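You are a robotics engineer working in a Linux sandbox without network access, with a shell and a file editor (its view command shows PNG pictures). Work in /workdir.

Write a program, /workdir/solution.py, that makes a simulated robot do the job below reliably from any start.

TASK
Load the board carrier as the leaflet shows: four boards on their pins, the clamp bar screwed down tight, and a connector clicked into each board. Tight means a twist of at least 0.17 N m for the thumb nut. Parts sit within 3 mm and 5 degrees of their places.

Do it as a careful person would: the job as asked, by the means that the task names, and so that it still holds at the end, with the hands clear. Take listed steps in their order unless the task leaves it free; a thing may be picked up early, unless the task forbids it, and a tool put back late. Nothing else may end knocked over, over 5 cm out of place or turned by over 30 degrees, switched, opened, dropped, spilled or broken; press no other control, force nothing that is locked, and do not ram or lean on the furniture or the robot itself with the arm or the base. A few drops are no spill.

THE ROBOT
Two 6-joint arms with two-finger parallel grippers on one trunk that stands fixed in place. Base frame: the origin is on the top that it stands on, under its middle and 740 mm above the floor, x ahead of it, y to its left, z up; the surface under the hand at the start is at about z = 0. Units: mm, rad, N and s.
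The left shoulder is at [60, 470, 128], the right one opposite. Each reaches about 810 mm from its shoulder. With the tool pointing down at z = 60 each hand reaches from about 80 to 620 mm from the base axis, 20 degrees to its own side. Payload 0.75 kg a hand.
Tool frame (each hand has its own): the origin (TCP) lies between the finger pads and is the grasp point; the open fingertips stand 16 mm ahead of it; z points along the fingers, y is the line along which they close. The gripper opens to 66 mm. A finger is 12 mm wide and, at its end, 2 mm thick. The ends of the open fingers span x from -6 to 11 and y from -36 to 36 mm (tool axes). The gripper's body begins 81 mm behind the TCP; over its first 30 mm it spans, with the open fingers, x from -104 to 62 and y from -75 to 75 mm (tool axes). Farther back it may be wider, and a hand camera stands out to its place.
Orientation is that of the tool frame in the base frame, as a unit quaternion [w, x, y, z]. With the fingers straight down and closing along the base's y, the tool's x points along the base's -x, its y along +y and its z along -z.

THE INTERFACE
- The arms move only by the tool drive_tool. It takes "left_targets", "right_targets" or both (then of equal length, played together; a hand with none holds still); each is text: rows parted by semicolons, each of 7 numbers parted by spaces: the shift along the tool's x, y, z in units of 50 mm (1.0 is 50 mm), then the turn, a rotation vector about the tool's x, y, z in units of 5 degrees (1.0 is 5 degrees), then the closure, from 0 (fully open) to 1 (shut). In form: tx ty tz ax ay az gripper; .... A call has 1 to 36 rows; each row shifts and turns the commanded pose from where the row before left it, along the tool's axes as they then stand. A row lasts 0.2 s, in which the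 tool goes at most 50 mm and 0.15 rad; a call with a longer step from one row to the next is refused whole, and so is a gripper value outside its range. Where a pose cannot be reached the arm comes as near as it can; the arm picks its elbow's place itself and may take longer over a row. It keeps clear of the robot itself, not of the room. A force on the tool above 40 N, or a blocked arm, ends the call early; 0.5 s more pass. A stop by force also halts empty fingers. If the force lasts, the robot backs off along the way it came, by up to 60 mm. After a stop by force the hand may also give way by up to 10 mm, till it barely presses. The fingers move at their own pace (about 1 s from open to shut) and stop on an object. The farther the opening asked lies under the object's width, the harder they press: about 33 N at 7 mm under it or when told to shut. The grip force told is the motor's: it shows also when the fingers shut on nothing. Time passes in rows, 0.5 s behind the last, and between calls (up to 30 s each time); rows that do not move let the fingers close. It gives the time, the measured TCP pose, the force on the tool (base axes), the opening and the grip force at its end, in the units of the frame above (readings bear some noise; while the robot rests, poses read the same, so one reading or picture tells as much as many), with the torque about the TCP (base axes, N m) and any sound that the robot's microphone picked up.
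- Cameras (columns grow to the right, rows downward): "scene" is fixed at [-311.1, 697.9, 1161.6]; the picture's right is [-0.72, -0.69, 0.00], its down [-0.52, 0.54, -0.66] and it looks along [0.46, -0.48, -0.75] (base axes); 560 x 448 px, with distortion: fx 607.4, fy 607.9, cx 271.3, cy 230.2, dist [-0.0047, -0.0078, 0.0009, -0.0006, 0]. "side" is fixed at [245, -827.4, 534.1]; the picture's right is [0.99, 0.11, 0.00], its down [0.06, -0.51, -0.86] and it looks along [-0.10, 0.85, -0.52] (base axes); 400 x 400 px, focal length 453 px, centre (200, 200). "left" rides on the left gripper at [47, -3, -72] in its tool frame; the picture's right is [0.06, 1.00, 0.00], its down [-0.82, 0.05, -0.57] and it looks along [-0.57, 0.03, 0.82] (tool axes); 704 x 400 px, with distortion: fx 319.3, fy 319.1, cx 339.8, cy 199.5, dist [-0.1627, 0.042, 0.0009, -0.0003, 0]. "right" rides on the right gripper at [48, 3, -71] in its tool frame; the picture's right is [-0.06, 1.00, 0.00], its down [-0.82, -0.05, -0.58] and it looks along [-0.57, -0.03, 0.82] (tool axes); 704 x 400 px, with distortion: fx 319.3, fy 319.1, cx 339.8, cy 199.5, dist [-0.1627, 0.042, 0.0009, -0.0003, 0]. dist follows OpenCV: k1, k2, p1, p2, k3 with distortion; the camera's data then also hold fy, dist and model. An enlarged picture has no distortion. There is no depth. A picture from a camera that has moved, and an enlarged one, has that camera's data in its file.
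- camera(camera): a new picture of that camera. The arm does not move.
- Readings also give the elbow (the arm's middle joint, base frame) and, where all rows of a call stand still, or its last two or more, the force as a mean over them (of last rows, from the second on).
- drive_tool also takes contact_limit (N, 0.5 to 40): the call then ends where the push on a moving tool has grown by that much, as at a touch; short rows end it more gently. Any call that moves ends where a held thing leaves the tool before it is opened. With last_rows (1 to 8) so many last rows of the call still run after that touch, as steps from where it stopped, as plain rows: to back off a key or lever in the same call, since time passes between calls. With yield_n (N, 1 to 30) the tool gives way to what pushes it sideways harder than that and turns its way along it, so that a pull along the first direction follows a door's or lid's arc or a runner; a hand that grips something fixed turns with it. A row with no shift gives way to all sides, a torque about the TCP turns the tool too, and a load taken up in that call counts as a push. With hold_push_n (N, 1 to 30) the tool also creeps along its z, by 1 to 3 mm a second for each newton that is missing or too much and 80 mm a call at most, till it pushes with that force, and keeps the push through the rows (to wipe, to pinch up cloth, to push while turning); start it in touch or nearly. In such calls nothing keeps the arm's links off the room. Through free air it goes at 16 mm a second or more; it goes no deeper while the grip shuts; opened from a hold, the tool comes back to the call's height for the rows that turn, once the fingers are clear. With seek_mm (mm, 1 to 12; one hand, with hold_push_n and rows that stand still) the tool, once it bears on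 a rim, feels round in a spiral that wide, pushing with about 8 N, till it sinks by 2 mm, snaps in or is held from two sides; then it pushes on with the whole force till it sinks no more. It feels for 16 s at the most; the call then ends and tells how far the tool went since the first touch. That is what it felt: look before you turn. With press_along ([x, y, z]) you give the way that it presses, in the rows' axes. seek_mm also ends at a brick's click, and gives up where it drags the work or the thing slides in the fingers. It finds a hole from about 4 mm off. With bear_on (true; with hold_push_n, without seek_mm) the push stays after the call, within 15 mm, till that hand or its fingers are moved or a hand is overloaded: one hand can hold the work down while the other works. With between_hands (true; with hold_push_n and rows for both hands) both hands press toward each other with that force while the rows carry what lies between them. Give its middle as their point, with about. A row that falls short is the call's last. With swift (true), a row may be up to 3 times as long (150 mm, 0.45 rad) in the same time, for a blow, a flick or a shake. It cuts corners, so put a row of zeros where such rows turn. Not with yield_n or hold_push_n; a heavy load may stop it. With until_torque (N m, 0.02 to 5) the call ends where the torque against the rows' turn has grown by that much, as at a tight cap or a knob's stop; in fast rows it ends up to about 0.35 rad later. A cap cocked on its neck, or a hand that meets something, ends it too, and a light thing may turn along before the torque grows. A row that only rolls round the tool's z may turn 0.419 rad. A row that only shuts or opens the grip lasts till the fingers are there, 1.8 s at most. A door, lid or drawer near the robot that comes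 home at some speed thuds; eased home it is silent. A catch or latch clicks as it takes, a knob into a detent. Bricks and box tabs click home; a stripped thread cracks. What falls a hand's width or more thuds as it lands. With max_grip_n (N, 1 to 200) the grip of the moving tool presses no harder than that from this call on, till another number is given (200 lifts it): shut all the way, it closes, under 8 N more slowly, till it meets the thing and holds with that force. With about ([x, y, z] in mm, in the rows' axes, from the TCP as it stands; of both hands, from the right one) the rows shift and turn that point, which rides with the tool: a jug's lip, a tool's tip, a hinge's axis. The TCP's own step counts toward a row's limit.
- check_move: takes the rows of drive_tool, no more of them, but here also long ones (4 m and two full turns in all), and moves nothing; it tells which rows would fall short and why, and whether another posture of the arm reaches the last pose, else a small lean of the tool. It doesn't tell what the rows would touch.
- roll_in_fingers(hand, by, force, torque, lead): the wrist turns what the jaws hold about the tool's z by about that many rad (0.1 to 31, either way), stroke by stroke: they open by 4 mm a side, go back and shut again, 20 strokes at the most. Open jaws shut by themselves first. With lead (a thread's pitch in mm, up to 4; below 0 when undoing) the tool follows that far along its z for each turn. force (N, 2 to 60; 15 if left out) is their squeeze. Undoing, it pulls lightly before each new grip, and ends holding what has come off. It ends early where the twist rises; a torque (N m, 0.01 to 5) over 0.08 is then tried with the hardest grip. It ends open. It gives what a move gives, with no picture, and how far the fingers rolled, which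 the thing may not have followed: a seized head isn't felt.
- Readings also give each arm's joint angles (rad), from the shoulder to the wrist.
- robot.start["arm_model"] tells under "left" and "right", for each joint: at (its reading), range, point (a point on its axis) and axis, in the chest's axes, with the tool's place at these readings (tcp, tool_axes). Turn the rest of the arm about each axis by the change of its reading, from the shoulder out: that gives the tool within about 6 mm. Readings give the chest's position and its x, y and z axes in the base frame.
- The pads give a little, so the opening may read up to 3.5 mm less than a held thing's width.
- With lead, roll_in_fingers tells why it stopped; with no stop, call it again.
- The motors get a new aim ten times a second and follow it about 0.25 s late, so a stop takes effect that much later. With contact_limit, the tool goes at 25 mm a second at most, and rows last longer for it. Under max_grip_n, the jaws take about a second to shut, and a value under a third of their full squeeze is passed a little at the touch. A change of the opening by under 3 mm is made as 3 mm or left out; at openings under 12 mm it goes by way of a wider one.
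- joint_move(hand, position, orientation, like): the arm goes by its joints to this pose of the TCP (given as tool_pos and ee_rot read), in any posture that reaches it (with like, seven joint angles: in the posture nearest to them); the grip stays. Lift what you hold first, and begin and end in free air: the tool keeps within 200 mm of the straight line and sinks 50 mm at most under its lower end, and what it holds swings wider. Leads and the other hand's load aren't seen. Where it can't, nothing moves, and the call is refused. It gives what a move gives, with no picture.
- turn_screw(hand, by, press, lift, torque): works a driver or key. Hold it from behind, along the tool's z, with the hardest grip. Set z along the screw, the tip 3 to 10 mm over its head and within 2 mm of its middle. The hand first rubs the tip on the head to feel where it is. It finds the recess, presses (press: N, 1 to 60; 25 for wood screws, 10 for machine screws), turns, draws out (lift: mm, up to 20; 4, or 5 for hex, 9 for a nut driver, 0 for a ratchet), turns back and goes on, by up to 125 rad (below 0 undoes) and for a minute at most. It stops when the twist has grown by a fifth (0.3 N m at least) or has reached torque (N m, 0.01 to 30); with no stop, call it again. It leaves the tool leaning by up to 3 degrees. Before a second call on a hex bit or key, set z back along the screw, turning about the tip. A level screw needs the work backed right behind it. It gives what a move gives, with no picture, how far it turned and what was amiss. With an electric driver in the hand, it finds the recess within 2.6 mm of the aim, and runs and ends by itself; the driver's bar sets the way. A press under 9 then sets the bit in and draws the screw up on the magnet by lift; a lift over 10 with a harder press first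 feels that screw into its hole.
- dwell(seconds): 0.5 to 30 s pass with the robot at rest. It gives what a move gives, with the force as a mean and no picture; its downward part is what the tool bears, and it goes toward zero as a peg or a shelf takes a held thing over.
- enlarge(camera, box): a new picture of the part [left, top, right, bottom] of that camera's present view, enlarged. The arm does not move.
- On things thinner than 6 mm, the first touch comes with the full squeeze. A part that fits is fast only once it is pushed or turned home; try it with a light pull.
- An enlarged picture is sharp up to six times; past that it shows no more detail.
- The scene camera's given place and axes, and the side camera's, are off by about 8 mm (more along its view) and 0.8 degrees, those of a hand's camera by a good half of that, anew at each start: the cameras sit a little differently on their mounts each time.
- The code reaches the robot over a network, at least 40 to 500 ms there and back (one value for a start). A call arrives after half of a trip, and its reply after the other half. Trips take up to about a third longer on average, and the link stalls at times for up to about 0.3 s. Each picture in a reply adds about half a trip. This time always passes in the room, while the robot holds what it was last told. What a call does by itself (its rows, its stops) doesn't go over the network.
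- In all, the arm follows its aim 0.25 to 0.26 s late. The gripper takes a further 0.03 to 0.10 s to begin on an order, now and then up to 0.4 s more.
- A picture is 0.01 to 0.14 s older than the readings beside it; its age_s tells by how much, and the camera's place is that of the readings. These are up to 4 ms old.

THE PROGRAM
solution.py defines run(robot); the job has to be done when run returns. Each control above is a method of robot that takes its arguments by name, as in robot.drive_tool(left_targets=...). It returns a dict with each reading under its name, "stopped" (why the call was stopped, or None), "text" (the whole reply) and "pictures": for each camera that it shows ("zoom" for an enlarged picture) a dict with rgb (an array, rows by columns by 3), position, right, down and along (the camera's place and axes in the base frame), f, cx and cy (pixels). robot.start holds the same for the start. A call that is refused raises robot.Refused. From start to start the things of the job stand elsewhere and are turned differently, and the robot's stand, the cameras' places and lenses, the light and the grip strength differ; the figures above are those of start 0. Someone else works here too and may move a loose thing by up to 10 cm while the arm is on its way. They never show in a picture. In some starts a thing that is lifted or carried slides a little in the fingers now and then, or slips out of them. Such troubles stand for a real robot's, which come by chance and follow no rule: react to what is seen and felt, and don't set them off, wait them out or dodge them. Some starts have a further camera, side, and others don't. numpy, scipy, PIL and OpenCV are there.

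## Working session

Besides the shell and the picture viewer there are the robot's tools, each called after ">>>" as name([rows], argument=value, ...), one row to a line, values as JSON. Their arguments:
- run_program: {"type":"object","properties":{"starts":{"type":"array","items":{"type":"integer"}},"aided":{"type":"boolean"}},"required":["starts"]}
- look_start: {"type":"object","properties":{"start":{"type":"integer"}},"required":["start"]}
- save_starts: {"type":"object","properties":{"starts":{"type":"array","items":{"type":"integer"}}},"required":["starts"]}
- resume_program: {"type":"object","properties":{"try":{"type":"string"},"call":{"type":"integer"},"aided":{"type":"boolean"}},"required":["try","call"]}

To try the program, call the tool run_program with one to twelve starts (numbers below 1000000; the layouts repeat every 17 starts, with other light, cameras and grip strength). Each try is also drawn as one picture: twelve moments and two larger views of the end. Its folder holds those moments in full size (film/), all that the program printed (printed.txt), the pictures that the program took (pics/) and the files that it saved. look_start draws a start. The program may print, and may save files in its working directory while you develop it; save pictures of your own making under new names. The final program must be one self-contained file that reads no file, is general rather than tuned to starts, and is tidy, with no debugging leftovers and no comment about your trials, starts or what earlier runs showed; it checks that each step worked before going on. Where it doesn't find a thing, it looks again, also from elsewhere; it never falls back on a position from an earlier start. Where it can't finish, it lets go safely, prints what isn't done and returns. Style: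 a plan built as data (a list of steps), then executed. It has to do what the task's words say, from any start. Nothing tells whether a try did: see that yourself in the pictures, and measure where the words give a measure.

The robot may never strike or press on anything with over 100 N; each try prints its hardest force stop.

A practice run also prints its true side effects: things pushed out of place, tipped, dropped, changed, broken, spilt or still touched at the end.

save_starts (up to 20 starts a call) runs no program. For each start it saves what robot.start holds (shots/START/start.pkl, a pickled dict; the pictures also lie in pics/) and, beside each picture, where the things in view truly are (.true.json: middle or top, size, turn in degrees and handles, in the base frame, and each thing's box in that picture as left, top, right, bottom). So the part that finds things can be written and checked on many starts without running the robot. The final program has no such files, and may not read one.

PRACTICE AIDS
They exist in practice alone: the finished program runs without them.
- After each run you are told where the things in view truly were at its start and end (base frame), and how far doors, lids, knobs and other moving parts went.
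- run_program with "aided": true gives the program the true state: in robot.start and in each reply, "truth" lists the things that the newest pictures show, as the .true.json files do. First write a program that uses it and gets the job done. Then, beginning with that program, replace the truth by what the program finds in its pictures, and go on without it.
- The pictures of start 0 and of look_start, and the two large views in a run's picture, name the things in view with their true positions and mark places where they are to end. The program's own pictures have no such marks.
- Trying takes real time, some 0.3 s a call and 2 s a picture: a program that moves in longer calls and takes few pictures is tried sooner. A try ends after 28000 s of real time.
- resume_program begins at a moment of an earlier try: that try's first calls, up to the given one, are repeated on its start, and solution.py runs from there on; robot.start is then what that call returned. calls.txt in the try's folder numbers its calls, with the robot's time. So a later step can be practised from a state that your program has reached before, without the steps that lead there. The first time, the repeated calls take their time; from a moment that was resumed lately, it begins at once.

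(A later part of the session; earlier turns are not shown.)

```bash
cd /workdir; cat src/a_base.py src/e_kin.py src/f_hand.py
```

```text
import collections
import contextlib
import itertools

import cv2
import numpy as np
from scipy.optimize import least_squares
from scipy.spatial import ConvexHull
from scipy.spatial.transform import Rotation

UP = np.array([0, 0, 1.0])
DOWNWARD = np.diag([-1.0, 1, -1])


class Setback(Exception):
    """A step did not come out as it should."""


class NoWay(Setback):
    """A hand cannot get to where it is wanted."""


# ---------------------------------------------------------------- poses (4 x 4, mm)

def pose(xyz=(0, 0, 0), yaw=0.0, turn=None):
    """A pose from a place and either a yaw in degrees or a rotation matrix."""
    T = np.eye(4)
    T[:3, :3] = spin([0, 0, np.radians(yaw)]) if turn is None else turn
    T[:3, 3] = xyz
    return T


def spin(vector):
    return cv2.Rodrigues(np.asarray(vector, float))[0]


def spin_vector(R):
    return Rotation.from_matrix(R).as_rotvec()


def inverse(T):
    return pose(-T[:3, :3].T @ T[:3, 3], turn=T[:3, :3].T)


def apply(T, points):
    return np.asarray(points, float) @ T[:3, :3].T + T[:3, 3]


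def twist(step):
    """The pose of a small step: three shifts and a rotation vector."""
    return pose(step[:3], turn=spin(step[3:]))


def untwist(T):
    return np.r_[T[:3, 3], spin_vector(T[:3, :3])]


def yaw_of(T):
    return np.degrees(np.arctan2(T[1, 0], T[0, 0]))


def tilt_of(T):
    return np.degrees(np.arccos(np.clip(T[2, 2], -1, 1)))


def wrap(degrees):
    return (degrees + 180) % 360 - 180


def norm(v, axis=None):
    return np.linalg.norm(v, axis=axis)


def spread(shift, turn):
    """Standard deviations of a pose, from mm and degrees."""
    return np.r_[np.broadcast_to(shift, 3), np.radians(np.broadcast_to(turn, 3))]


def raised(T, mm):
    return pose(mm * UP) @ T


def turned(T, yaw):
    """The pose turned about the vertical through its own origin."""
    return pose(T[:3, 3], turn=spin(np.radians(yaw) * UP) @ T[:3, :3])


def apart(A, B):
    """The shift and the turn, in base axes, that lead from one pose to another."""
    return np.r_[B[:3, 3] - A[:3, 3], spin_vector(B[:3, :3] @ A[:3, :3].T)]


def nudged(T, step):
    """The pose shifted and turned about its own origin, in base axes."""
    return pose(T[:3, 3] + step[:3], turn=spin(step[3:]) @ T[:3, :3])

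# ---------------------------------------------------------------- kinematics

class Linkage:
    """An arm's six joints, rebuilt at zero angles from the robot's own description."""

    def __init__(self, start, hand):
        model = start["arm_model"][hand]
        used = [j for j, axis in enumerate(model["axis"]) if norm(axis) > 0.5]
        self.used, self.limits = used, np.array(model["range"])[used]
        points, axes, at = (np.array(model[key], float)[used] for key in ("point", "axis", "at"))
        self.sense = np.sign(axes[0, 2])
        self.base = points[1] + [0, 0, start["chest position"][2]]
        upper = spin(-axes[1] * at[1]) @ (points[2] - points[1])
        outward = spin([0, 0, self.sense * at[0]])[:, 0]
        self.upper = np.array([upper @ outward, 0, upper[2]])
        self.fore = norm(points[4] - points[2])
        self.tool = norm(np.array(model["tcp"]) - points[4])
        self.crook = np.arctan2(self.upper[0], self.upper[2])

    def frames(self, q):
        """Places and axes of the joints, and the tool's pose."""
        R, at, points, axes = np.eye(3), self.base, [], []
        roll, pitch = np.array([0, 0, self.sense]), np.array([0, 1.0, 0])
        links = (None, self.upper, [0, 0, self.fore], None, None, [0, 0, self.tool])
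        for angle, axis, link in zip(q, (roll, pitch, pitch, roll, pitch, roll), links):
            points.append(at)
            axes.append(R @ axis)
            R = R @ spin(axis * angle)
            at = at if link is None else at + R @ link
        return np.array(points), np.array(axes), pose(at, turn=R)

    def forward(self, q):
        return self.frames(q)[2]

    def jacobian(self, q, point=None):
        points, axes, T = self.frames(q)
        return np.vstack([np.cross(axes, (T[:3, 3] if point is None else point) - points).T, axes.T])

    def solve(self, T):
        """The elbow-up angles for a tool pose, or None where it is beyond reach."""
        wrist = T[:3, 3] - self.tool * T[:3, 2] - self.base
        upper, span = norm(self.upper), norm(wrist)
        fold = (span ** 2 - upper ** 2 - self.fore ** 2) / (2 * upper * self.fore)
        if abs(fold) > 1:
            return None
        fold = np.arccos(fold)
        heading = np.arctan2(wrist[1], wrist[0])
        lean = np.arctan2(norm(wrist[:2]), wrist[2]) - np.arctan2(self.fore * np.sin(fold),
                                                                  upper + self.fore * np.cos(fold))
        W = (spin([0, 0, heading]) @ spin([0, lean + fold, 0])).T @ T[:3, :3]
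        return np.array([self.sense * heading, lean - self.crook, fold + self.crook,
                         self.sense * np.arctan2(W[1, 2], W[0, 2]), np.arccos(np.clip(W[2, 2], -1, 1)),
                         self.sense * np.arctan2(W[2, 1], -W[2, 0])])



# ---------------------------------------------------------------- a hand and its camera

class Hand:
    """One arm. Its poses are true ones: the readings, mended by the joints' offsets and the tool's skew."""

    def __init__(self, robot, name):
        self.robot, self.name, self.linkage = robot, name, Linkage(robot.start, name)
        self.offsets, self.skew, self.closure = np.zeros(6), np.zeros(3), 0.0
        self.drift, self.clicks = np.zeros(6), 0
        self.read(robot.start)
        self.aim, self.aim_known = self.linkage.forward(self.angles), False
        self.plain = View(robot.start["pictures"][name])
        self.told_mount = self.mount = inverse(self.aim) @ self.plain.told

    def read(self, reply):
        """Take in the readings; the tool's place is told more finely than the angles, and sharpens them."""
        angles = np.array(reply[self.name + "_joint angles"])[self.linkage.used]
        J = self.linkage.jacobian(angles)[:3]
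        miss = reply[self.name + "_tool_pos"] - self.linkage.forward(angles)[:3, 3]
        self.angles = angles + np.linalg.solve(J.T @ J + 2e4 * np.eye(6), J.T @ miss)
        self.opening, self.reply = reply[self.name + "_opening"], reply
        self.clicks += any(sound in str(reply.get("heard")) for sound in ("snap", "click"))

    def forward(self, angles):
        return self.linkage.forward(angles + self.offsets) @ pose(turn=spin(self.skew))

    @property
    def T(self):
        return self.forward(self.angles)

    @property
    def push(self):
        """The force with which the tool bears down, friction and all."""
        return self.reply[self.name + "_wrist_force"][2]

    @property
    def torque(self):
        """The torque that holds the tool back from turning clockwise, friction and all."""
        return self.reply[self.name + "_wrist_torque"][2]

    @property
    def wound(self):
        """How far the last joint is turned clockwise, seen along the fingers."""
        return self.linkage.sense * self.angles[5]

    @property
    def reach(self):
        return norm((self.T[:3, 3] - self.linkage.base)[:2])

    @property
    def softness(self):
        """About how many mm the arm gives for each newton from below; a short arm is stiff."""
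        return (self.reach / 590) ** 2

    def solve(self, T, fold=0.3):
        """The readings at which the tool has this pose, or None; the elbow keeps at least that fold."""
        angles = self.linkage.solve(T @ pose(turn=spin(-self.skew)))
        if angles is not None:
            angles = angles - self.offsets
            angles[5] = np.radians(wrap(np.degrees(angles[5])))
            room = np.minimum(angles - self.linkage.limits[:, 0], self.linkage.limits[:, 1] - angles)
            if room.min() > 0.08 and angles[2] > self.linkage.crook + fold and angles[4] > 0.3:
                return angles
        return None

    def drawn_in(self, T, fold=0.3):
        """The pose, moved toward the shoulder as far as is needed to reach it."""
        while self.solve(T, fold) is None and norm((self.linkage.base - T[:3, 3])[:2]) > 300:
            T = pose((self.linkage.base - T[:3, 3]) * [0.02, 0.02, 0]) @ T
        return T

    def angles_for(self, T):
        angles = self.solve(T, 0.15)
        if angles is None:
            raise Setback(f"the {self.name} hand does not reach there")
        return angles

    def play(self, aims, **options):
        """Run through commanded poses, one row each."""
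        for first in range(0, len(aims), 36):
            way = [self.aim] + aims[first:first + 36]
            rows = [" ".join(f"{v:.6f}" for v in (*step[:3] / 50, *np.degrees(step[3:]) / 5, self.closure))
                    for step in (untwist(inverse(a) @ b) for a, b in zip(way, way[1:]))]
            self.read(self.robot.drive_tool(**{self.name + "_targets": "; ".join(rows)}, **options))
            self.aim = way[-1]
            lag = apart(self.linkage.forward(self.angles), self.aim)
            if self.reply["stopped"] or "hold_push_n" in options or norm(lag[:3]) > 45 or norm(lag[3:]) > 0.15:
                self.forget_aim()
                if self.reply["stopped"] and not options:
                    raise Setback(f"the {self.name} hand was stopped: {self.reply['stopped']}")
                return

    def forget_aim(self):
        self.aim, self.aim_known = self.linkage.forward(self.angles), False

    def renew_aim(self):
        """After a call that chose its own way, set the commanded pose outright."""
        if not self.aim_known:
            self.aim = raised(self.linkage.forward(self.angles), 3)
            x, y, z, w = Rotation.from_matrix(self.aim[:3, :3]).as_quat()
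            try:
                self.read(self.robot.joint_move(hand=self.name, position=list(self.aim[:3, 3]),
                                                orientation=[w, x, y, z], like=self.reply[self.name + "_joint angles"]))
                self.aim_known = True
            except self.robot.Refused:
                self.forget_aim()

    def shift(self, by, step=3.0, turn=(0, 0, 0), **options):
        """Move the commanded pose in short rows."""
        count = max(1, int(np.ceil(max(norm(by) / step, norm(turn) / 0.05))))
        aims = [nudged(self.aim, np.r_[by, turn] * (k + 1) / count) for k in range(count)]
        if self.linkage.solve(aims[-1]) is None:
            raise Setback(f"the {self.name} hand does not reach there")
        self.play(aims, **options)

    def roll(self, angle, step=0.41, **options):
        """Roll the tool clockwise about its own axis; gives how far it got."""
        count, before = max(1, int(np.ceil(abs(angle) / step))), self.wound
        self.play([self.aim @ pose(yaw=np.degrees(angle) * k / count) for k in range(1, count + 1)], **options)
        return self.wound - before

    def press(self, newtons):
        """Push straight down with that force."""
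        self.play([self.aim] * 3, hold_push_n=newtons, press_along=[float(v) for v in -self.aim[2, :3]])

    def seek(self):
        """Feel round, bearing lightly on a rim, till the held part sinks in."""
        self.ease()
        self.play([self.aim] * 2, hold_push_n=6, seek_mm=3, press_along=[float(v) for v in -self.aim[2, :3]])

    def ease(self):
        """Take the push off without lifting, so that the hand does not drop when it opens."""
        start = self.T
        for _ in range(10):
            if self.push < 3 or apart(start, self.T)[2] > 1.5:
                break
            self.shift(np.clip(0.65 * self.push * self.softness, 1, 9) * UP)

    def open_to(self, opening, **options):
        self.closure = float(np.clip(1 - opening / FULL_OPENING, 0, 1))
        self.play([self.aim], **options)

    def release(self, opening):
        """Slacken the arm before the fingers open, lest it spring aside and leave one of them against the part."""
        self.ease()
        self.renew_aim()
        held = self.T
        self.step_to(held, 0)
        print('      slack', apart(held, self.T)[:3].round(1), end='')  # DEV
        self.open_to(opening)
        print(' opened', apart(held, self.T)[:3].round(1))  # DEV
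        if norm(self.miss(held)[:2]) > 1.2:
            self.step_to(held, 0)

    def bearing(self, point):
        return np.degrees(np.arctan2(*(point - self.linkage.base)[1::-1]))

    def across(self, T):
        """The bearing square to a pose's x that lies nearer to the arm's own."""
        return min((yaw_of(T) - 90, yaw_of(T) + 90), key=lambda yaw: abs(wrap(yaw - self.bearing(T[:3, 3]))))

    def miss(self, goal, point=(0, 0, 0)):
        return apply(goal, point) - apply(self.T, point)

    def rise(self, mm, step=4.0):
        """Lift the tool by about that much, whatever friction holds it back; straight up, if the arm reaches there."""
        goal = self.drawn_in(raised(self.T, mm), 0.22)
        self.shift(self.miss(goal) + 4 * UP, step)
        for _ in range(3):
            if self.miss(goal)[2] > 2:
                self.shift((self.miss(goal)[2] + 1) * UP, step)

    def draw_up(self, mm):
        """Lift the tool along a straight line in short steps, as is needed to get off pins and studs."""
        if mm > 0:
            self.ease()
            self.renew_aim()
            start = self.T
            for height in np.arange(4, mm + 4, 4):
                self.step_to(raised(start, height), 0.3)

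    def step_to(self, T, learn=1.0):
        """Go to a nearby pose, allowing for each joint's sag and for the play that friction gives it.

        A joint that is to stay is aimed at the middle of its play. What is missed mends the sag.
        """
        wanted = self.angles_for(T)
        play = np.array([2, 0.028 * self.reach, 6, 3, 3.5, 2.5]) / 1000
        sag = np.array([0, -0.038 * self.reach, -6.5, 0, 0, 0]) / 1000 + self.drift
        way = np.clip((wanted - self.angles) / np.maximum(0.25 * play, 0.0015), -1, 1)
        step = apart(self.aim, self.linkage.forward(wanted + sag + way * play))
        self.shift(step[:3], 5.0, step[3:])
        missed = np.clip(wanted - self.angles, -0.012, 0.012) * [0.25, 0.5, 0.5, 0.25, 0.25, 0.25]
        self.drift = np.clip(self.drift + learn * missed, -0.02, 0.02)

    def glide(self, goal, within, over=1.5, points=((0, 0, 10),), tries=12):
        """Bring the tool down onto a goal in ever shorter steps, till the given points of it are near enough."""
        self.renew_aim()
        drift = self.drift
        for _ in range(tries):
            miss = self.miss(goal, points)
            aside, above = norm(miss[:, :2], 1).max(), -miss[:, 2].mean()
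            if aside < within and -1.5 < above < over:
                return True
            on_course = aside < max(within, 0.3 * above)
            self.step_to(raised(goal, (0.25 if on_course else 0.6) * above * (above > 4)))
        if aside < within + 1 and abs(above) < over + 1.5:
            return True
        self.drift = drift
        return False

    def snap(self, around=None, margin=3.0):
        """A picture from the hand's camera, enlarged round the given points if there are any."""
        if around is None:
            picture = self.robot.camera(camera=self.name)["pictures"][self.name]
        else:
            self.plain.camera = self.T @ self.mount
            pixels = self.plain.project(around)
            grow = margin * self.plain.focal[0] / max(self.plain.depth(around).min(), 40)
            low, high = pixels.min(0) - grow, pixels.max(0) + grow
            half = np.maximum((high - low) / 2, self.plain.size / 12)
            middle = np.clip((low + high) / 2, self.plain.size / 12, self.plain.size * 11 / 12)
            box = np.r_[np.maximum(middle - half, 0), np.minimum(middle + half, self.plain.size)]
            picture = self.robot.enlarge(camera=self.name, box=[int(v) for v in box])["pictures"]["zoom"]
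        view = View(picture)
        view.hand, view.opening, view.angles = self, self.opening, self.angles
        self.locate(view)
        return view

    def locate(self, view):
        """Give a picture the camera pose that the present offsets and mount imply."""
        view.tool = self.forward(view.angles)
        view.camera = view.tool @ self.mount
        view.screen = view.fingers = finger_screen(view.opening).moved(view.tool)

    def find_mount(self, views):
        """Find how the camera sits on the hand from where the open fingers show."""
        outline, fits = finger_outline(FULL_OPENING), []
        for view in views:
            view.camera, view.screen = self.told_mount, Shape()
            guesses = [pose(self.told_mount[:3, 2] * mm) for mm in sorted(range(-18, 19, 3), key=abs)]
            fits.append(best_fit(view, outline, guesses, spread(8, 0.5), 18, 0.4))
        best = max(fit.found for fit in fits)
        if best < 0.6:
            raise Setback(f"the {self.name} camera does not show the fingers")
        error = np.median([untwist(fit.T) for fit in fits if fit.found > best - 0.1], axis=0)
        self.mount = inverse(twist(error)) @ self.told_mount
```

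```bash
cd /workdir; cat src/j_plan.py src/z_run.py
```

```text
# ---------------------------------------------------------------- choosing a hand and a hold

RIGHTING_PITCH = 42


class Seat:
    """Where a part is to go: a pose on another part, or on the bench."""

    def __init__(self, parent, local, upright=False):
        self.parent, self.local, self.upright = parent, local, upright

    @property
    def T(self):
        return self.local if self.parent is None else self.parent.T @ self.local


class Hold:
    """The tool's pose in a part's frame, the width between the pads, and a key that tells it from other holds."""

    def __init__(self, local, width, key):
        self.local, self.width, self.key = local, width, key


class Move:
    """One way to carry a part to a seat: which hand, how it holds, and how the part is turned at either end."""

    def __init__(self, price, hand, hold, pick_turn, seat_turn):
        self.price, self.hand, self.hold, self.pick_turn, self.seat_turn = price, hand, hold, pick_turn, seat_turn


def widest_opening(bench, room, T, width):
    """The opening round a part that leaves the most to spare on both sides of the fingers, and that margin."""
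    options = []
    for spare in (8, 5, 3):
        opening = min(width + 2 * spare, FULL_OPENING)
        options.append((min((opening - width) / 2, room.gap(bench.gripper(opening)[1], T, spare)), opening))
        if options[-1][0] >= spare:
            break
    return max(options)[::-1]


def strain(bench, hand, room, T, width):
    """How awkward it is for a hand to hold a part at this tool pose; infinite where it cannot."""
    angles = hand.solve(T, 0.4)
    lowest = apply(T, bench.gripper(width)[0].corners)[:, 2].min()
    if angles is None or hand.solve(raised(T, 45), 0.25) is None or lowest < 1:
        return np.inf
    margin = widest_opening(bench, room, T, width)[1]
    if margin < 1.2 or room.gap(bench.gripper(width)[1], raised(T, 35), 3) < 3:
        return np.inf
    stretch, cramp, narrow, wound, flat = np.maximum(0, (0.95 + hand.linkage.crook - angles[2], angles[2] - 2.6,
                                                         1 - margin / 4, abs(angles[5]) - 2.5, 0.7 - angles[4]))
    return 6 * stretch ** 2 + 200 * cramp ** 2 + 2 * narrow + 3 * wound + flat


def moves(bench, thing, start, seat):
    """The ways to carry a part from a pose to a seat, the best first.

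    A hold that has failed counts as worse, and so does reaching under a fallen part, which may lie on anything.
    """
    kind, room, found = thing.kind, bench.room([thing]), []
    fallen = thing.askew and thing.parent is None and np.allclose(start, thing.T)
    for hand, (index, grip), flip in itertools.product(bench.hands, enumerate(kind.grips), (0, 180)):
        for lean in (0,) if seat.upright else (0, 12, -12, 24, -24) + (36, -36) * (kind.level == 0):
            point, axis, width, depth = grip
            hold = Hold(pointing(point, flip + 90 * (axis == 0), lean) @ pose(-depth * UP), width, (grip, flip, lean))
            price = 0.05 * abs(lean) + 0.3 * index + 0.2 * (flip > 0) + 0.25 * bench.mishaps[hand, hold.key] ** 2
            price += 3 * (fallen and apply(hold.local, FINGERTIP * UP)[2] < 0)
            if (found and price > min(move.price for move in found) + 1) or (flip and 180 in kind.turns):
                continue
            ends = []
            for T in (seat.T, start):
                ends.append(min((strain(bench, hand, room, T @ pose(yaw=turn) @ hold.local, hold.width), turn)
                                for turn in kind.turns))
                if ends[-1][0] == np.inf:
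                    break
            else:
                found.append(Move(price + ends[0][0] + ends[1][0], hand, hold, ends[1][1], ends[0][1]))
    return sorted(found, key=lambda move: move.price)


def occupant(bench, kind, seat):
    """The part of that kind that sits in a seat, or None."""
    return next((thing for thing in bench.things if thing.kind is kind and thing.parent is seat.parent
                 and not thing.askew and norm(apart(thing.T, seat.T)[:2]) < 15), None)


def bare_places(bench, handiness):
    """A few places apart on the bare bench, the handiest first."""
    found = []
    for place in sorted((np.array([x, y, 0.0]) for x in range(110, 400, 20) for y in range(-380, 381, 20)), key=handiness):
        if (len(found) < 5 and all(norm(place - other) > 50 for other in found)
                and bench.map.is_bare(place, 28) and bench.is_free(place, 45)):
            found.append(place)
    return found


def stopovers(bench, thing, seat):
    """Sets of places to leave a part for another hold, the handiest first: free pads for a board, else bare bench."""
    if thing.kind is BOARD:
        pads = [Seat(bench.carrier, pose((x, 0, PAD_TOP))) for x in PADS]
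        taken = [seat] + [other for other in bench.things if other.kind is BOARD and (other is not thing or not thing.askew)]
        return [[pad for pad in pads if all(norm(apart(pad.T, other.T)[:2]) > 45 for other in taken)]]
    places = bare_places(bench, lambda place: max(norm(place - hand.linkage.base) for hand in bench.hands))
    yaws = [yaw_of(seat.T)] + [yaw_of(thing.T) + turn for turn in (0, 60, -60, 120, -120)]
    return [[Seat(None, pose(place, yaw)) for place in places] for yaw in yaws]


def detours(bench, thing, seat):
    """The ways to a seat by a stopover, each as its price, the part, the stopover and the move that leads there."""
    for stops in stopovers(bench, thing, seat):
        found = []
        for stop in stops:
            first = moves(bench, thing, thing.T, stop)
            second = first and moves(bench, thing, stop.T, seat)
            if second:
                found.append((3 + first[0].price + second[0].price, thing, stop, first[0]))
        if found:
            return found
    return []


def side_moves(bench, thing, T, pitches, yaws=(0,)):
    """The ways to take a part that lies tipped over at a pose, with the hand pitched toward its top; the best first."""
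    point, _, width, deepest = min(thing.kind.grips, key=lambda grip: abs(T[2, grip[1]]))
    place, top = apply(T, point), np.degrees(np.arctan2(T[1, 2], T[0, 2]))
    room, found = bench.room([thing]), []
    yaws = range(0, 360, 30) if tilt_of(T) > 150 else yaws
    for hand, pitch, yaw, depth in itertools.product(bench.hands, pitches, yaws, np.arange(deepest, FINGERTIP + 1, 1.5)):
        tool, key = pointing(place, top + yaw, pitch) @ pose(-depth * UP), (yaw, pitch)
        price = 0.02 * abs(pitch) + 0.2 * (depth - deepest) + 0.25 * bench.mishaps[hand, key] ** 2
        found.append(Move(price + strain(bench, hand, room, tool, width), hand, Hold(inverse(T) @ tool, width, key), 0, 0))
    return sorted((move for move in found if move.price < np.inf), key=lambda move: move.price)


def righting_leg(bench, thing):
    """Where to lay a part that has tipped over, and by which move.

    The hand takes it pitched one way and lays it down pitched the other way, up to a quarter turn nearer to upright.
    Where it has no room for that, it first takes the part as it lies to a place where it has.
    """
    room, tilt = bench.room([thing]), tilt_of(thing.T)
    places = bare_places(bench, lambda place: norm(place - thing.T[:3, 3]))
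    steep = [min(RIGHTING_PITCH, tilt / 2)]
    for turn, ways in ((min(tilt, 90), (steep,)), (0, ((0, 18, -18, 36, -36), (0, 180)))):
        for move in side_moves(bench, thing, thing.T, *ways):
            options = []
            for (rank, place), yaw in itertools.product(enumerate(places), range(0, 360, 30)):
                tool = pointing(place, yaw, move.hold.key[1] - turn)
                T = thing.kind.laid((tool @ inverse(move.hold.local))[:3, :3], place)
                price = 0.1 * rank + strain(bench, move.hand, room, T @ move.hold.local, move.hold.width)
                options.append((price, T))
            for price, T in sorted(options, key=lambda option: option[0]):
                if price < 3 and (tilt_of(T) < TIPPED or any(after.price < 3 for after in side_moves(bench, thing, T, steep))):
                    return Seat(None, T), move
    raise NoWay(f"neither hand can set the {thing.kind.name} upright")


def next_leg(bench, kind, seat):
    """The part to take for a seat, the seat that it goes to next, and the move that takes it there."""
    spares = sorted((thing for thing in bench.things if thing.kind is kind and not thing.fitted),
                    key=lambda thing: norm(apart(thing.T, seat.T)[:2]))
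    spares = [thing for thing in spares if thing.askew] or spares
    if not spares:
        raise Setback(f"no {kind.name} was found")
    options = [(move.price + 0.4 * rank, thing, seat, move) for rank, thing in enumerate(spares)
               for move in moves(bench, thing, thing.T, seat)[:1]]
    for thing in spares:
        if all(option[0] > 4.5 for option in options):
            options += detours(bench, thing, seat)
    if not options:
        raise NoWay(f"neither hand can take a {kind.name} to its place")
    return min(options, key=lambda option: option[0])[1:]


# ---------------------------------------------------------------- the plan

def get_ready(bench):
    park(bench)
    for hand in bench.hands:
        hand.find_mount([hand.plain, hand.snap()])


def park(bench):
    for hand in sorted(bench.hands, key=lambda hand: abs(hand.T[1, 3])):
        bench.travel(hand, bench.rest(hand))


def plug_in(bench, pad):
    install(bench, CONNECTOR, Seat(occupant(bench, BOARD, pad), pose(SOCKET)))


def loading_plan(bench):
    """The leaflet's steps as (title, action, arguments). Near pads stay free longest, as places to hand a board over."""
    boards = [thing.T[:3, 3] for thing in bench.things if thing.kind is BOARD] or [np.zeros(3)]
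    pads = sorted(((number, Seat(bench.carrier, pose((x, 0, PAD_TOP)))) for number, x in enumerate(PADS, 1)),
                  key=lambda pad: -norm(pad[1].T[:3, 3] - np.mean(boards, 0)))
    studs = [(number, Seat(bench.carrier, pose((x, y, BAR_LEVEL + 10)), True)) for number, (x, y) in enumerate(STUDS, 1)]
    plan = [(f"board {number} on its pins", install, BOARD, pad) for number, pad in pads]
    plan += [("clamp bar on the studs", install, BAR, Seat(bench.carrier, pose((0, STUDS[0][1], BAR_LEVEL))))]
    for number, stud in studs:
        plan += [(f"thumb nut {number} on its stud", install, NUT, stud), (f"thumb nut {number} run down", run_down, stud)]
    plan += [(f"thumb nut {number} tight", tighten, stud) for number, stud in studs[::-1]]
    plan += [(f"connector clicked into board {number}", plug_in, pad) for number, pad in pads]
    return plan + [("hands clear", park)]


def free_hand(bench, hand):
    """Leave a hand empty and above the work; a part that it still holds goes back where it was taken from."""
    thing = bench.load(hand)
    hand.ease()
    if thing and is_holding(hand, thing.move.hold.width):
        if hand.T[2, 3] < 80:
            hand.draw_up(thing.kind.entry)
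            hand.rise(25)
        lay_down(bench, thing, thing.move.origin, thing.move)
        return
    if thing:
        thing.put(level_pose(thing.T, min(thing.T[2, 3], STUD_TOP)))
        thing.askew = True
    if hand.T[2, 3] < 130:
        hand.open_to(min(hand.opening + 12, FULL_OPENING))
        hand.rise(40)


def recover(bench):
    """Free the hands and look for the parts that they left; unless a mishap with one is the reason, look at everything."""
    held = [thing for thing in map(bench.load, bench.hands) if thing and is_holding(thing.parent, thing.move.hold.width)]
    for hand in bench.hands:
        free_hand(bench, hand)
    found = [find_again(bench, thing) for thing in list(bench.things) if thing.askew]
    if held or not found or missing(bench):
        take_stock(bench)


def carry_out(bench, plan, prepare_retry):
    """Work through a plan, with a few tries at each step; gives the titles of the steps that are not done."""
    for index, (title, action, *arguments) in enumerate(plan):
        for attempt in range(6):
            try:
                if attempt:
                    prepare_retry(bench)
                ck(bench.robot, title, bench, plan[index:])  # DEV
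                action(bench, *arguments)
                print(f"done: {title}")
                break
            except (Setback, bench.robot.Refused) as setback:
                print(f"setback at '{title}': {setback}")
                trouble(bench)  # DEV
        else:
            return [step[0] for step in plan[index:]]
    return []


def give_up(bench):
    """Let go of everything as gently as may be, and take the hands away."""
    for hand in bench.hands:
        try:
            free_hand(bench, hand)
        except (Setback, bench.robot.Refused):
            hand.shift(-max(hand.T[2, 3] - 15, 1) * UP, contact_limit=6)
            hand.open_to(min(hand.opening + 12, FULL_OPENING))
            hand.rise(60)
    park(bench)


def run(robot):
    bench = Bench(robot)
    undone = carry_out(bench, [("cameras checked", get_ready), ("carrier and parts found", take_stock)], park)
    plan = loading_plan(bench)
    undone = undone + [step[0] for step in plan] if undone else carry_out(bench, plan, recover)
    if undone:
        try:
            give_up(bench)
        except (Setback, robot.Refused) as setback:
            print(f"setback while letting go: {setback}")
        print("NOT DONE: " + "; ".join(undone))
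```

```bash
cd /workdir; cat src/k_skills.py src/l_nuts.py
```

```text
# ---------------------------------------------------------------- looking at parts

def seen(fit, thing, least=0.35):
    if fit.found < least or fit.length < 0.3 * min(thing.kind.outline, 500):
        raise Setback(f"the {thing.kind.name} is not seen where it should be")
    return fit.T


def see_resting(bench, view, thing, reach, least=0.35):
    """Bring the pose of a part that is not in a hand up to date from a picture."""
    yaws = (0,) if reach < 4 or thing.kind in (NUT, BAR, CARRIER) else (0, -4, 4)
    T = thing.T if thing.askew else level_pose(thing.T, 0 if thing.kind is CARRIER else thing.T[2, 3])
    guesses = [raised(turned(T, yaw), mm) for yaw in yaws for mm in (0, -2, 2)]
    lean = 4 if thing.askew else 0.4
    fit = bench.sight(view, thing, guesses, spread((reach, reach, 2.5), (lean, lean, 3)), reach, 0.6 if reach >= 4 else 0.3)
    if abs(apart(T, fit.T)[2]) > 8:
        raise Setback(f"the {thing.kind.name} is not seen at the height where it should be")
    thing.put(seen(fit, thing, least), thing.parent)


def see_held(bench, view, thing, loosely):
    """Find how a part sits in the fingers; it may have slid, or swung about the line between the pads."""
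    T = view.tool @ thing.local
    swings = ((0, -2, 2, -4, 4) if thing.kind is BAR else (0, -5, 5, -10, 10)) if loosely else (0,)
    pivot = view.tool @ pose((0, 0, 10))
    guesses = [pivot @ pose(turn=spin([0, np.radians(swing), 0])) @ inverse(pivot) @ T for swing in swings]
    doubt = spread((2, 0.7, 2), (1.5, 4, 2)) * (1 if loosely else 0.5)
    across = thing.local[:3, :3].T ** 2
    doubt = np.sqrt(np.r_[across @ doubt[:3] ** 2, across @ doubt[3:] ** 2])
    fit = bench.sight(view, thing, guesses, doubt, 5 if loosely else 2, 0.4 if loosely else 0.3, None)
    thing.local = inverse(view.tool) @ seen(fit, thing)


def see_seat(bench, view, seat, reach):
    """Measure the carrier and then, for a socket, its board within the play of the pins."""
    if seat.parent:
        see_resting(bench, view, bench.carrier, reach)
        if seat.parent.kind is BOARD:
            board = seat.parent
            fit = bench.sight(view, board, [board.T], spread((0.3, 0.3, 0.1), (0.1, 0.1, 0.5)), 0.5, 0.3, keep=1)
            if fit.found > 0.5 and norm(apart(board.T, fit.T)[:3]) < 0.8:
                board.put(fit.T, bench.carrier)


def seat_surroundings(thing, seat):
    if thing.kind is BAR and seat.parent:
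        return np.vstack([thing.corners, seat.parent.corners])
    wide = {BOARD: 50, CONNECTOR: 36}.get(thing.kind, 40)
    return np.vstack([thing.corners, apply(seat.T, block((-wide, wide), (-wide, wide), (-3, 0)))])


def is_holding(hand, width):
    return hand.closure == 1 and width - 4.5 < hand.opening < width + 2


def check_grip(hand, thing, width):
    if not is_holding(hand, width):
        raise Setback(f"the {thing.kind.name} is not in the {hand.name} hand")


def look_at_seat(bench, thing, seat, move, loosely, reach=3):
    """Measure a held part and its seat in one picture."""
    check_grip(move.hand, thing, move.hold.width)
    view = move.hand.snap(seat_surroundings(thing, seat), 4)
    see_held(bench, view, thing, loosely)
    see_seat(bench, view, seat, reach)


def lengthwise(T, eye, point):
    """What share of a line of sight runs along a pose's x."""
    return abs((point - eye) @ T[:3, 0]) / norm(point - eye)


def post_lookout(bench, hand):
    """Bring the free hand to where its camera looks across an end of the carrier; gives that end, or None."""
    T = bench.carrier.T
    end = min((apply(T, (x, y, STUD_TOP)) for x, y in STUDS), key=lambda end: norm(end - hand.linkage.base))
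    goals = [goal for distance in (230, 300)
             for goal in bench.viewpoints(hand, end, distance, hand.across(pose(end, yaw_of(T))), (42, 30, 52, 18), True)]
    goals.sort(key=lambda goal: round(lengthwise(T, (goal @ hand.mount)[:3, 3], end) / 0.15))
    with contextlib.suppress(NoWay):
        bench.visit(hand, goals, True)
        return end
    return None


def look_across_bar(bench, bar, lookout, end):
    """The hand's own camera looks along the bar and judges that way badly; the other one counts as far as it looks across."""
    carrier = bench.carrier
    view = lookout.snap(end + block((-70, 70), (-70, 70), (-60, 10)))
    own, holder, shift = carrier.T, bar.parent, 0.0
    bar.put(bar.T, carrier)
    with contextlib.suppress(Setback):
        see_resting(bench, view, carrier, 9)
        fit = bench.sight(view, bar, [bar.T], spread((5, 0.4, 1.5), (1, 0.7, 0.2)), 7, 0.4)
        shift = apply(inverse(bar.T), seen(fit, bar)[:3, 3])[0]
    print('      lookout shift', round(shift, 2), round(lengthwise(own, view.eye, end), 2))  # DEV
    shift /= 1.15 + 12 * lengthwise(own, view.eye, end) ** 2
    carrier.put(own)
    bar.put(bar.T @ pose((shift, 0, 0)), holder)


# ---------------------------------------------------------------- picking up and putting down

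def pick(bench, thing, move):
    hand, hold = move.hand, move.hold

    def goal():
        return thing.T @ pose(yaw=move.pick_turn) @ hold.local

    opening, margin = widest_opening(bench, bench.room([thing]), goal(), hold.width)
    hand.open_to(max(opening, 40))
    bench.travel(hand, raised(goal(), 45))
    view = hand.snap(thing.corners, 14)
    if thing.parent:
        see_resting(bench, view, bench.carrier, 12)
    see_resting(bench, view, thing, 3 if thing.parent and not thing.askew else 12, 0.42)
    hand.open_to(opening)
    hand.glide(raised(goal(), 20), 2, 3)
    see_resting(bench, hand.snap(thing.corners, 4), thing, 3)
    if not hand.glide(goal(), np.clip(0.4 * margin, 0.8, 1.2), 1.2):
        raise Setback(f"the {hand.name} hand did not get round the {thing.kind.name}")
    hand.open_to(0)
    check_grip(hand, thing, hold.width)
    origin, caught = thing.T @ pose(yaw=move.pick_turn), thing.kind.entry if thing.parent else 0
    move.origin, thing.move, thing.askew = Seat(None, origin), move, False
    thing.put(origin, hand)
    hand.draw_up(caught)
    hand.rise(35)
    check_grip(hand, thing, hold.width)


def height_over(thing, seat):
    return thing.T[2, 3] - seat.T[2, 3]


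def hover(thing, seat, height):
    """The tool pose that holds a part so far above where it meets its seat."""
    return raised(seat.T, thing.kind.entry * bool(seat.parent) + height) @ inverse(thing.local)


def lower(hand, thing, seat):
    """Let a part down in short steps, keeping it over its seat, till it bears on something."""
    hand.step_to(raised(seat.T, height_over(thing, seat) - 2) @ inverse(thing.local), 0)
    pushed, longest = 0.0, np.clip(10 * hand.softness, 2, 7)
    while pushed < 16 and hand.push < (14 if pushed < 2 else 6.5) and height_over(thing, seat) > -4:
        height = height_over(thing, seat)
        step = 2.5 if height > thing.kind.entry - 2 or thing.kind is NUT else np.clip(0.7 * height + 1, 2, longest)
        hand.shift(np.r_[apart(thing.T, seat.T)[:2] * (0.4 if pushed < 1 else 0), -step], 1.3)
        sunk = height - height_over(thing, seat)
        pushed = pushed + step - sunk if sunk < 0.4 * step else 0.0
        tell(hand, f'lower {step:.1f}', thing, seat)  # DEV


def feel_in(hand, thing, seat):
    """Let a part down and, where it stands on a rim, feel for the way in; the bar may have to find each stud."""
    lower(hand, thing, seat)
    for attempt in range(0 if seat.parent is None else 5 if thing.kind is BAR else 1):
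        height = height_over(thing, seat)
        tell(hand, 'stands', thing, seat)  # DEV
        if height < thing.kind.lodged or (attempt > 1 and height > thing.kind.entry - 3):
            return
        hand.seek()
        tell(hand, 'sought', thing, seat)  # DEV


def lodge(bench, thing, seat, move):
    """Carry a held part to its seat and let it down; after a miss, lift it, look again and try afresh."""
    hand, kind, lookout = move.hand, thing.kind, bench.other(move.hand)
    bench.travel(hand, hover(thing, seat, 21 + kind.sag))
    look_at_seat(bench, thing, seat, move, True, 12)
    end = post_lookout(bench, lookout) if kind is BAR and seat.parent else None
    for _ in range(5):
        hand.glide(hover(thing, seat, 10), 1.5, 3)
        look_at_seat(bench, thing, seat, move, False)
        if end is not None:
            look_across_bar(bench, thing, lookout, end)
        if kind is BAR and ERR: thing.local = thing.local @ ERR.pop(0)  # DEV
        hand.glide(hover(thing, seat, 4 if kind is BAR else 2.5), 0.9 if seat.parent else 3, 1.5,
                   apply(thing.local, kind.bulk.corners), 7)
        tell(hand, 'lined', thing, seat)  # DEV
        feel_in(hand, thing, seat)
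        if seat.parent and kind is not BAR:
            look_at_seat(bench, thing, seat, move, True)
            tell(hand, 'looked', thing, seat)  # DEV
        if seat.parent is None or height_over(thing, seat) < kind.lodged:
            return
        hand.draw_up(kind.entry + 2 - height_over(thing, seat))
        hand.rise(10 + kind.sag / 2)
        look_at_seat(bench, thing, seat, move, True)
    raise Setback(f"the {kind.name} does not go into its place")


def click_in(hand, thing, seat, width):
    """Push a connector on till it is heard to go home; if the pads slide down on it, take it afresh."""
    for grip, newtons in itertools.product(range(3), (20, 25, 30)):
        if hand.clicks:
            break
        if grip and newtons == 20:
            hand.release(width + 7)
            hand.glide(raised(seat.T, 2.5) @ inverse(thing.local), 1.2)
            hand.open_to(0)
            check_grip(hand, thing, width)
        hand.press(newtons)
        tell(hand, f'press {newtons}')  # DEV
    if not hand.clicks:
        raise Setback("the connector did not click")


def start_thread(hand):
    """Give a nut a first turn on its stud, as far as the wrist has room."""
    hand.ease()
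    hand.roll(np.clip(WRIST_RANGE - hand.wound, 0, 1.6), until_torque=0.15)


def let_go(bench, thing, seat, move):
    hand = move.hand
    hand.release(widest_opening(bench, bench.room([thing]), hand.T, move.hold.width)[0])
    thing.put(raised(seat.T, height_over(thing, seat)) if thing.kind is NUT and seat.parent else seat.T, seat.parent)
    hand.rise(38)


def lay_down(bench, thing, stop, move):
    """Lay a held part down by feel; that also levels one which has swung in the fingers."""
    hand, kind = move.hand, thing.kind
    bench.travel(hand, hover(thing, stop, 21 + kind.sag))
    hand.glide(hover(thing, stop, kind.sag + 3), 1.5, 3)
    lower(hand, thing, stop)
    let_go(bench, thing, stop, move)
    thing.askew = True


def set_upright(bench, thing, stop, move):
    pick(bench, thing, move)
    lay_down(bench, thing, stop, move)
    if not find_again(bench, thing):
        raise Setback(f"the {thing.kind.name} is not where it was laid down")


def sits_in(bench, view, thing, seat, reach):
    """Whether a picture shows a part in its seat; along the bar it cannot judge finely, nor does it need to."""
    try:
        see_seat(bench, view, seat, reach)
        see_resting(bench, view, thing, 4 if seat.parent else 8)
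    except Setback:
        return False
    along, across, height = apply(inverse(seat.T), thing.T[:3, 3])
    tell(view.hand, 'seated', thing, seat)  # DEV
    return not seat.parent or (abs(along) < (8 if thing.kind is BAR else 1.5) and abs(across) < 1.5
                               and height < thing.kind.lodged)


def check_seated(bench, thing, seat, hand):
    """Look at a part that was let go, in doubt also from elsewhere; if it is not in its seat it counts as askew."""
    left = thing.local
    for swing in (None, 0, 50):
        hand = hand if swing is None else bench.look_at(seat.T, thing.kind is BAR, swing)
        if sits_in(bench, hand.snap(seat_surroundings(thing, seat), 4), thing, seat, 4 if swing is None else 12):
            if seat.parent:
                thing.put(raised(seat.T, height_over(thing, seat) * (thing.kind is NUT)), seat.parent)
            return
        thing.local = left
    thing.askew = True
    raise Setback(f"the {thing.kind.name} does not sit in its place")


def carry(bench, thing, stop, move, final):
    """Take a part to a seat, see it in and let it go."""
    hand, target = move.hand, Seat(stop.parent, stop.local @ pose(yaw=move.seat_turn))
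    pick(bench, thing, move)
    hand.clicks = 0
    lodge(bench, thing, target, move)
    if final and thing.kind is CONNECTOR:
        click_in(hand, thing, target, move.hold.width)
    if final and thing.kind is NUT:
        start_thread(hand)
    let_go(bench, thing, target, move)
    check_seated(bench, thing, target, hand)


def install(bench, kind, seat):
    """Bring a part of that kind into its seat, by way of the other hand if need be."""
    for _ in range(8):
        if occupant(bench, kind, seat):
            occupant(bench, kind, seat).fitted = True
            return
        tipped = next((thing for thing in bench.things if thing.kind is kind and thing.tipped), None)
        thing, stop, move = (tipped, *righting_leg(bench, tipped)) if tipped else next_leg(bench, kind, seat)
        print('==', kind.name, move.hand.name, move.hold.width, move.hold.key[-2:], round(move.price, 1), stop is seat, round(tilt_of(thing.T)), bench.robot.n)  # DEV
        try:
            if tipped:
                set_upright(bench, thing, stop, move)
            else:
                carry(bench, thing, stop, move, stop is seat)
        except Setback:
            bench.mishaps[move.hand, move.hold.key] += 1
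            thing.askew |= kind is BOARD and thing.parent is bench.carrier
            raise
    raise Setback(f"the {kind.name} did not get to its place")


# ---------------------------------------------------------------- screwing a nut down

TIGHT, WELL_TIGHT, WRIST_FRICTION = 0.17, 0.25, 0.03
PITCH, NUT_HOME, NUT_WIDTH, NUT_GRIP_HEIGHT = 1.0, SPACER_TOP + 8, 24, 20.5


def stroke_room(bench, hand, place):
    """The widest sweep of an upright tool over a place: the yaw at which it starts, and its length in rad."""
    angles = hand.solve(pointing(place, hand.bearing(place)), 0.4)
    if angles is None:
        return 0.0, 0.0
    margins = (Bulk(bench.robot_bulk), 3), (Bulk(bench.leaflets), 12)
    yaws = hand.bearing(place) + np.degrees(hand.linkage.sense * angles[5] - WRIST_RANGE * np.linspace(-1, 1, 27))
    free = [all(room.gap(bench.gripper(36)[1], pointing(place, yaw), mm) >= mm for room, mm in margins) for yaw in yaws]
    runs = [[yaw for yaw, _ in run] for ok, run in itertools.groupby(zip(yaws, free), lambda pair: pair[1]) if ok]
    best = max(runs, key=len, default=[0.0])
    return best[0], np.radians(best[0] - best[-1])


def see_nut(bench, hand, nut, seat):
    """Measure the carrier and how high a nut stands on its stud."""
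    view = hand.snap(seat_surroundings(nut, seat), 4)
    see_resting(bench, view, bench.carrier, 12)
    guesses = [raised(seat.T, mm) for mm in (-1.5, 1, 3.5, 6)]
    fit = bench.sight(view, nut, guesses, spread((0.5, 0.5, 3), 0.5), 1.5, 0.3)
    nut.put(raised(seat.T, apart(seat.T, seen(fit, nut))[2]), bench.carrier)


def reach_nut(bench, nut, seat):
    """Put open fingers round a nut on its stud; gives the hand and the angles between which its wrist may turn."""
    place = apply(nut.T, NUT_GRIP_HEIGHT * UP)
    options = [(hand, *stroke_room(bench, hand, place)) for hand in bench.hands]
    options = [option for option in options if option[2] > 0.7]
    if not options:
        raise NoWay("neither hand has room to turn the nut")
    hand, yaw, sweep = max(options, key=lambda option: option[2] - norm(place - option[0].linkage.base) / 50)
    hand.open_to(44)
    bench.travel(hand, pointing(place + 35 * UP, yaw))
    see_nut(bench, hand, nut, seat)
    hand.open_to(36)
    hand.glide(pointing(apply(nut.T, NUT_GRIP_HEIGHT * UP), yaw), 1.2)
    hand.step_to(hand.T, 0)
    return hand, hand.wound, hand.wound + sweep


def take_nut(hand, nut, start, off_centre):
    """Roll the open fingers back, centre them and shut them; the pads' middle lies a little along the tool's x."""
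    if hand.closure == 1:
        hand.ease()
        hand.open_to(36)
        hand.roll(start - hand.wound)
        hand.renew_aim()
    upright = pointing((0, 0, 0), attitude(hand.T)[1])[:3, :3]
    for _ in range(6):
        miss = apply(nut.T, 9 * UP) - apply(hand.T, (off_centre, 0, NUT_GRIP_HEIGHT - 9))
        miss[2] *= not -3 < miss[2] < 1.5 + nut.T[2, 3] - NUT_HOME
        if norm(miss) < 1.2:
            break
        if norm(miss) > 10:
            raise Setback("the fingers are off the nut")
        hand.step_to(pose(hand.T[:3, 3] + miss, turn=upright))
    tell(hand, f'take {miss}')  # DEV
    hand.open_to(0)
    check_grip(hand, nut, NUT_WIDTH)


def leave_nut(bench, hand, nut, seat):
    hand.roll(-0.04)
    hand.ease()
    hand.open_to(40)
    hand.rise(35)
    see_nut(bench, hand, nut, seat)


def stroke(bench, hand, nut, angle, step=0.41):
    """Turn a held nut while it runs freely; says whether it met resistance."""
    sunk = hand.roll(angle, step, until_torque=0.12) / 2 / np.pi * PITCH
    nut.put(raised(nut.T, -min(sunk, max(0.0, nut.T[2, 3] - NUT_HOME))), bench.carrier)
    tell(hand, f'stroke {sunk:.2f} {nut.T[2, 3]:.1f} {truenut(bench, nut)}')  # DEV
    return bool(hand.reply["stopped"]) or hand.torque > 0.14


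def run_down(bench, seat):
    """Run a nut down till it is just over the bar; one that is tightened alone would lift the bar's other end."""
    nut = occupant(bench, NUT, seat)
    hand, start, end = reach_nut(bench, nut, seat)
    while height_over(nut, seat) > 0.6:
        take_nut(hand, nut, start, 0.5)
        if stroke(bench, hand, nut, min(end - start, (height_over(nut, seat) - 0.3) / PITCH * 2 * np.pi)):
            break
    leave_nut(bench, hand, nut, seat)
    tell(hand, f'nut at {nut.T[2, 3]:.1f}')  # DEV
    if height_over(nut, seat) > 3.5:
        raise Setback("the nut does not run down its stud")


def nip_up(hand):
    """Turn a held nut on in short rolls, unless the pads begin to slide off it; gives the highest twist that held."""
    gripped, twists = hand.T, [0.0, 0.0]
    while len(twists) < 11 and min(twists[-2:]) < WELL_TIGHT and norm(apart(gripped, hand.T)[:2]) < 2:
        hand.roll(0.15)
        twists.append(hand.torque - WRIST_FRICTION)
        tell(hand, f'nip {twists[-1]:.2f}')  # DEV
    return max(map(min, twists, twists[1:]))


def tighten(bench, seat):
    """Turn a nut on till the twist is well over what is asked, or as high as the pads hold on several grips."""
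    nut = occupant(bench, NUT, seat)
    hand, start, end = reach_nut(bench, nut, seat)
    reached, resists = [0.0], False
    for _ in range(14):
        take_nut(hand, nut, start, 2.0 if resists else 0.5)
        if resists:
            reached.append(nip_up(hand))
            resists = reached[-1] > 0.08
        else:
            resists = stroke(bench, hand, nut, end - start, 0.16)
        if max(reached) >= WELL_TIGHT or sum(twist >= TIGHT for twist in reached) == 4:
            break
    leave_nut(bench, hand, nut, seat)
    tell(hand, f'nut at {nut.T[2, 3]:.1f} twist {np.round(reached, 2)}')  # DEV
    if max(reached) < TIGHT or height_over(nut, seat) > 2:
        raise Setback("the nut is not screwed down tight")
```

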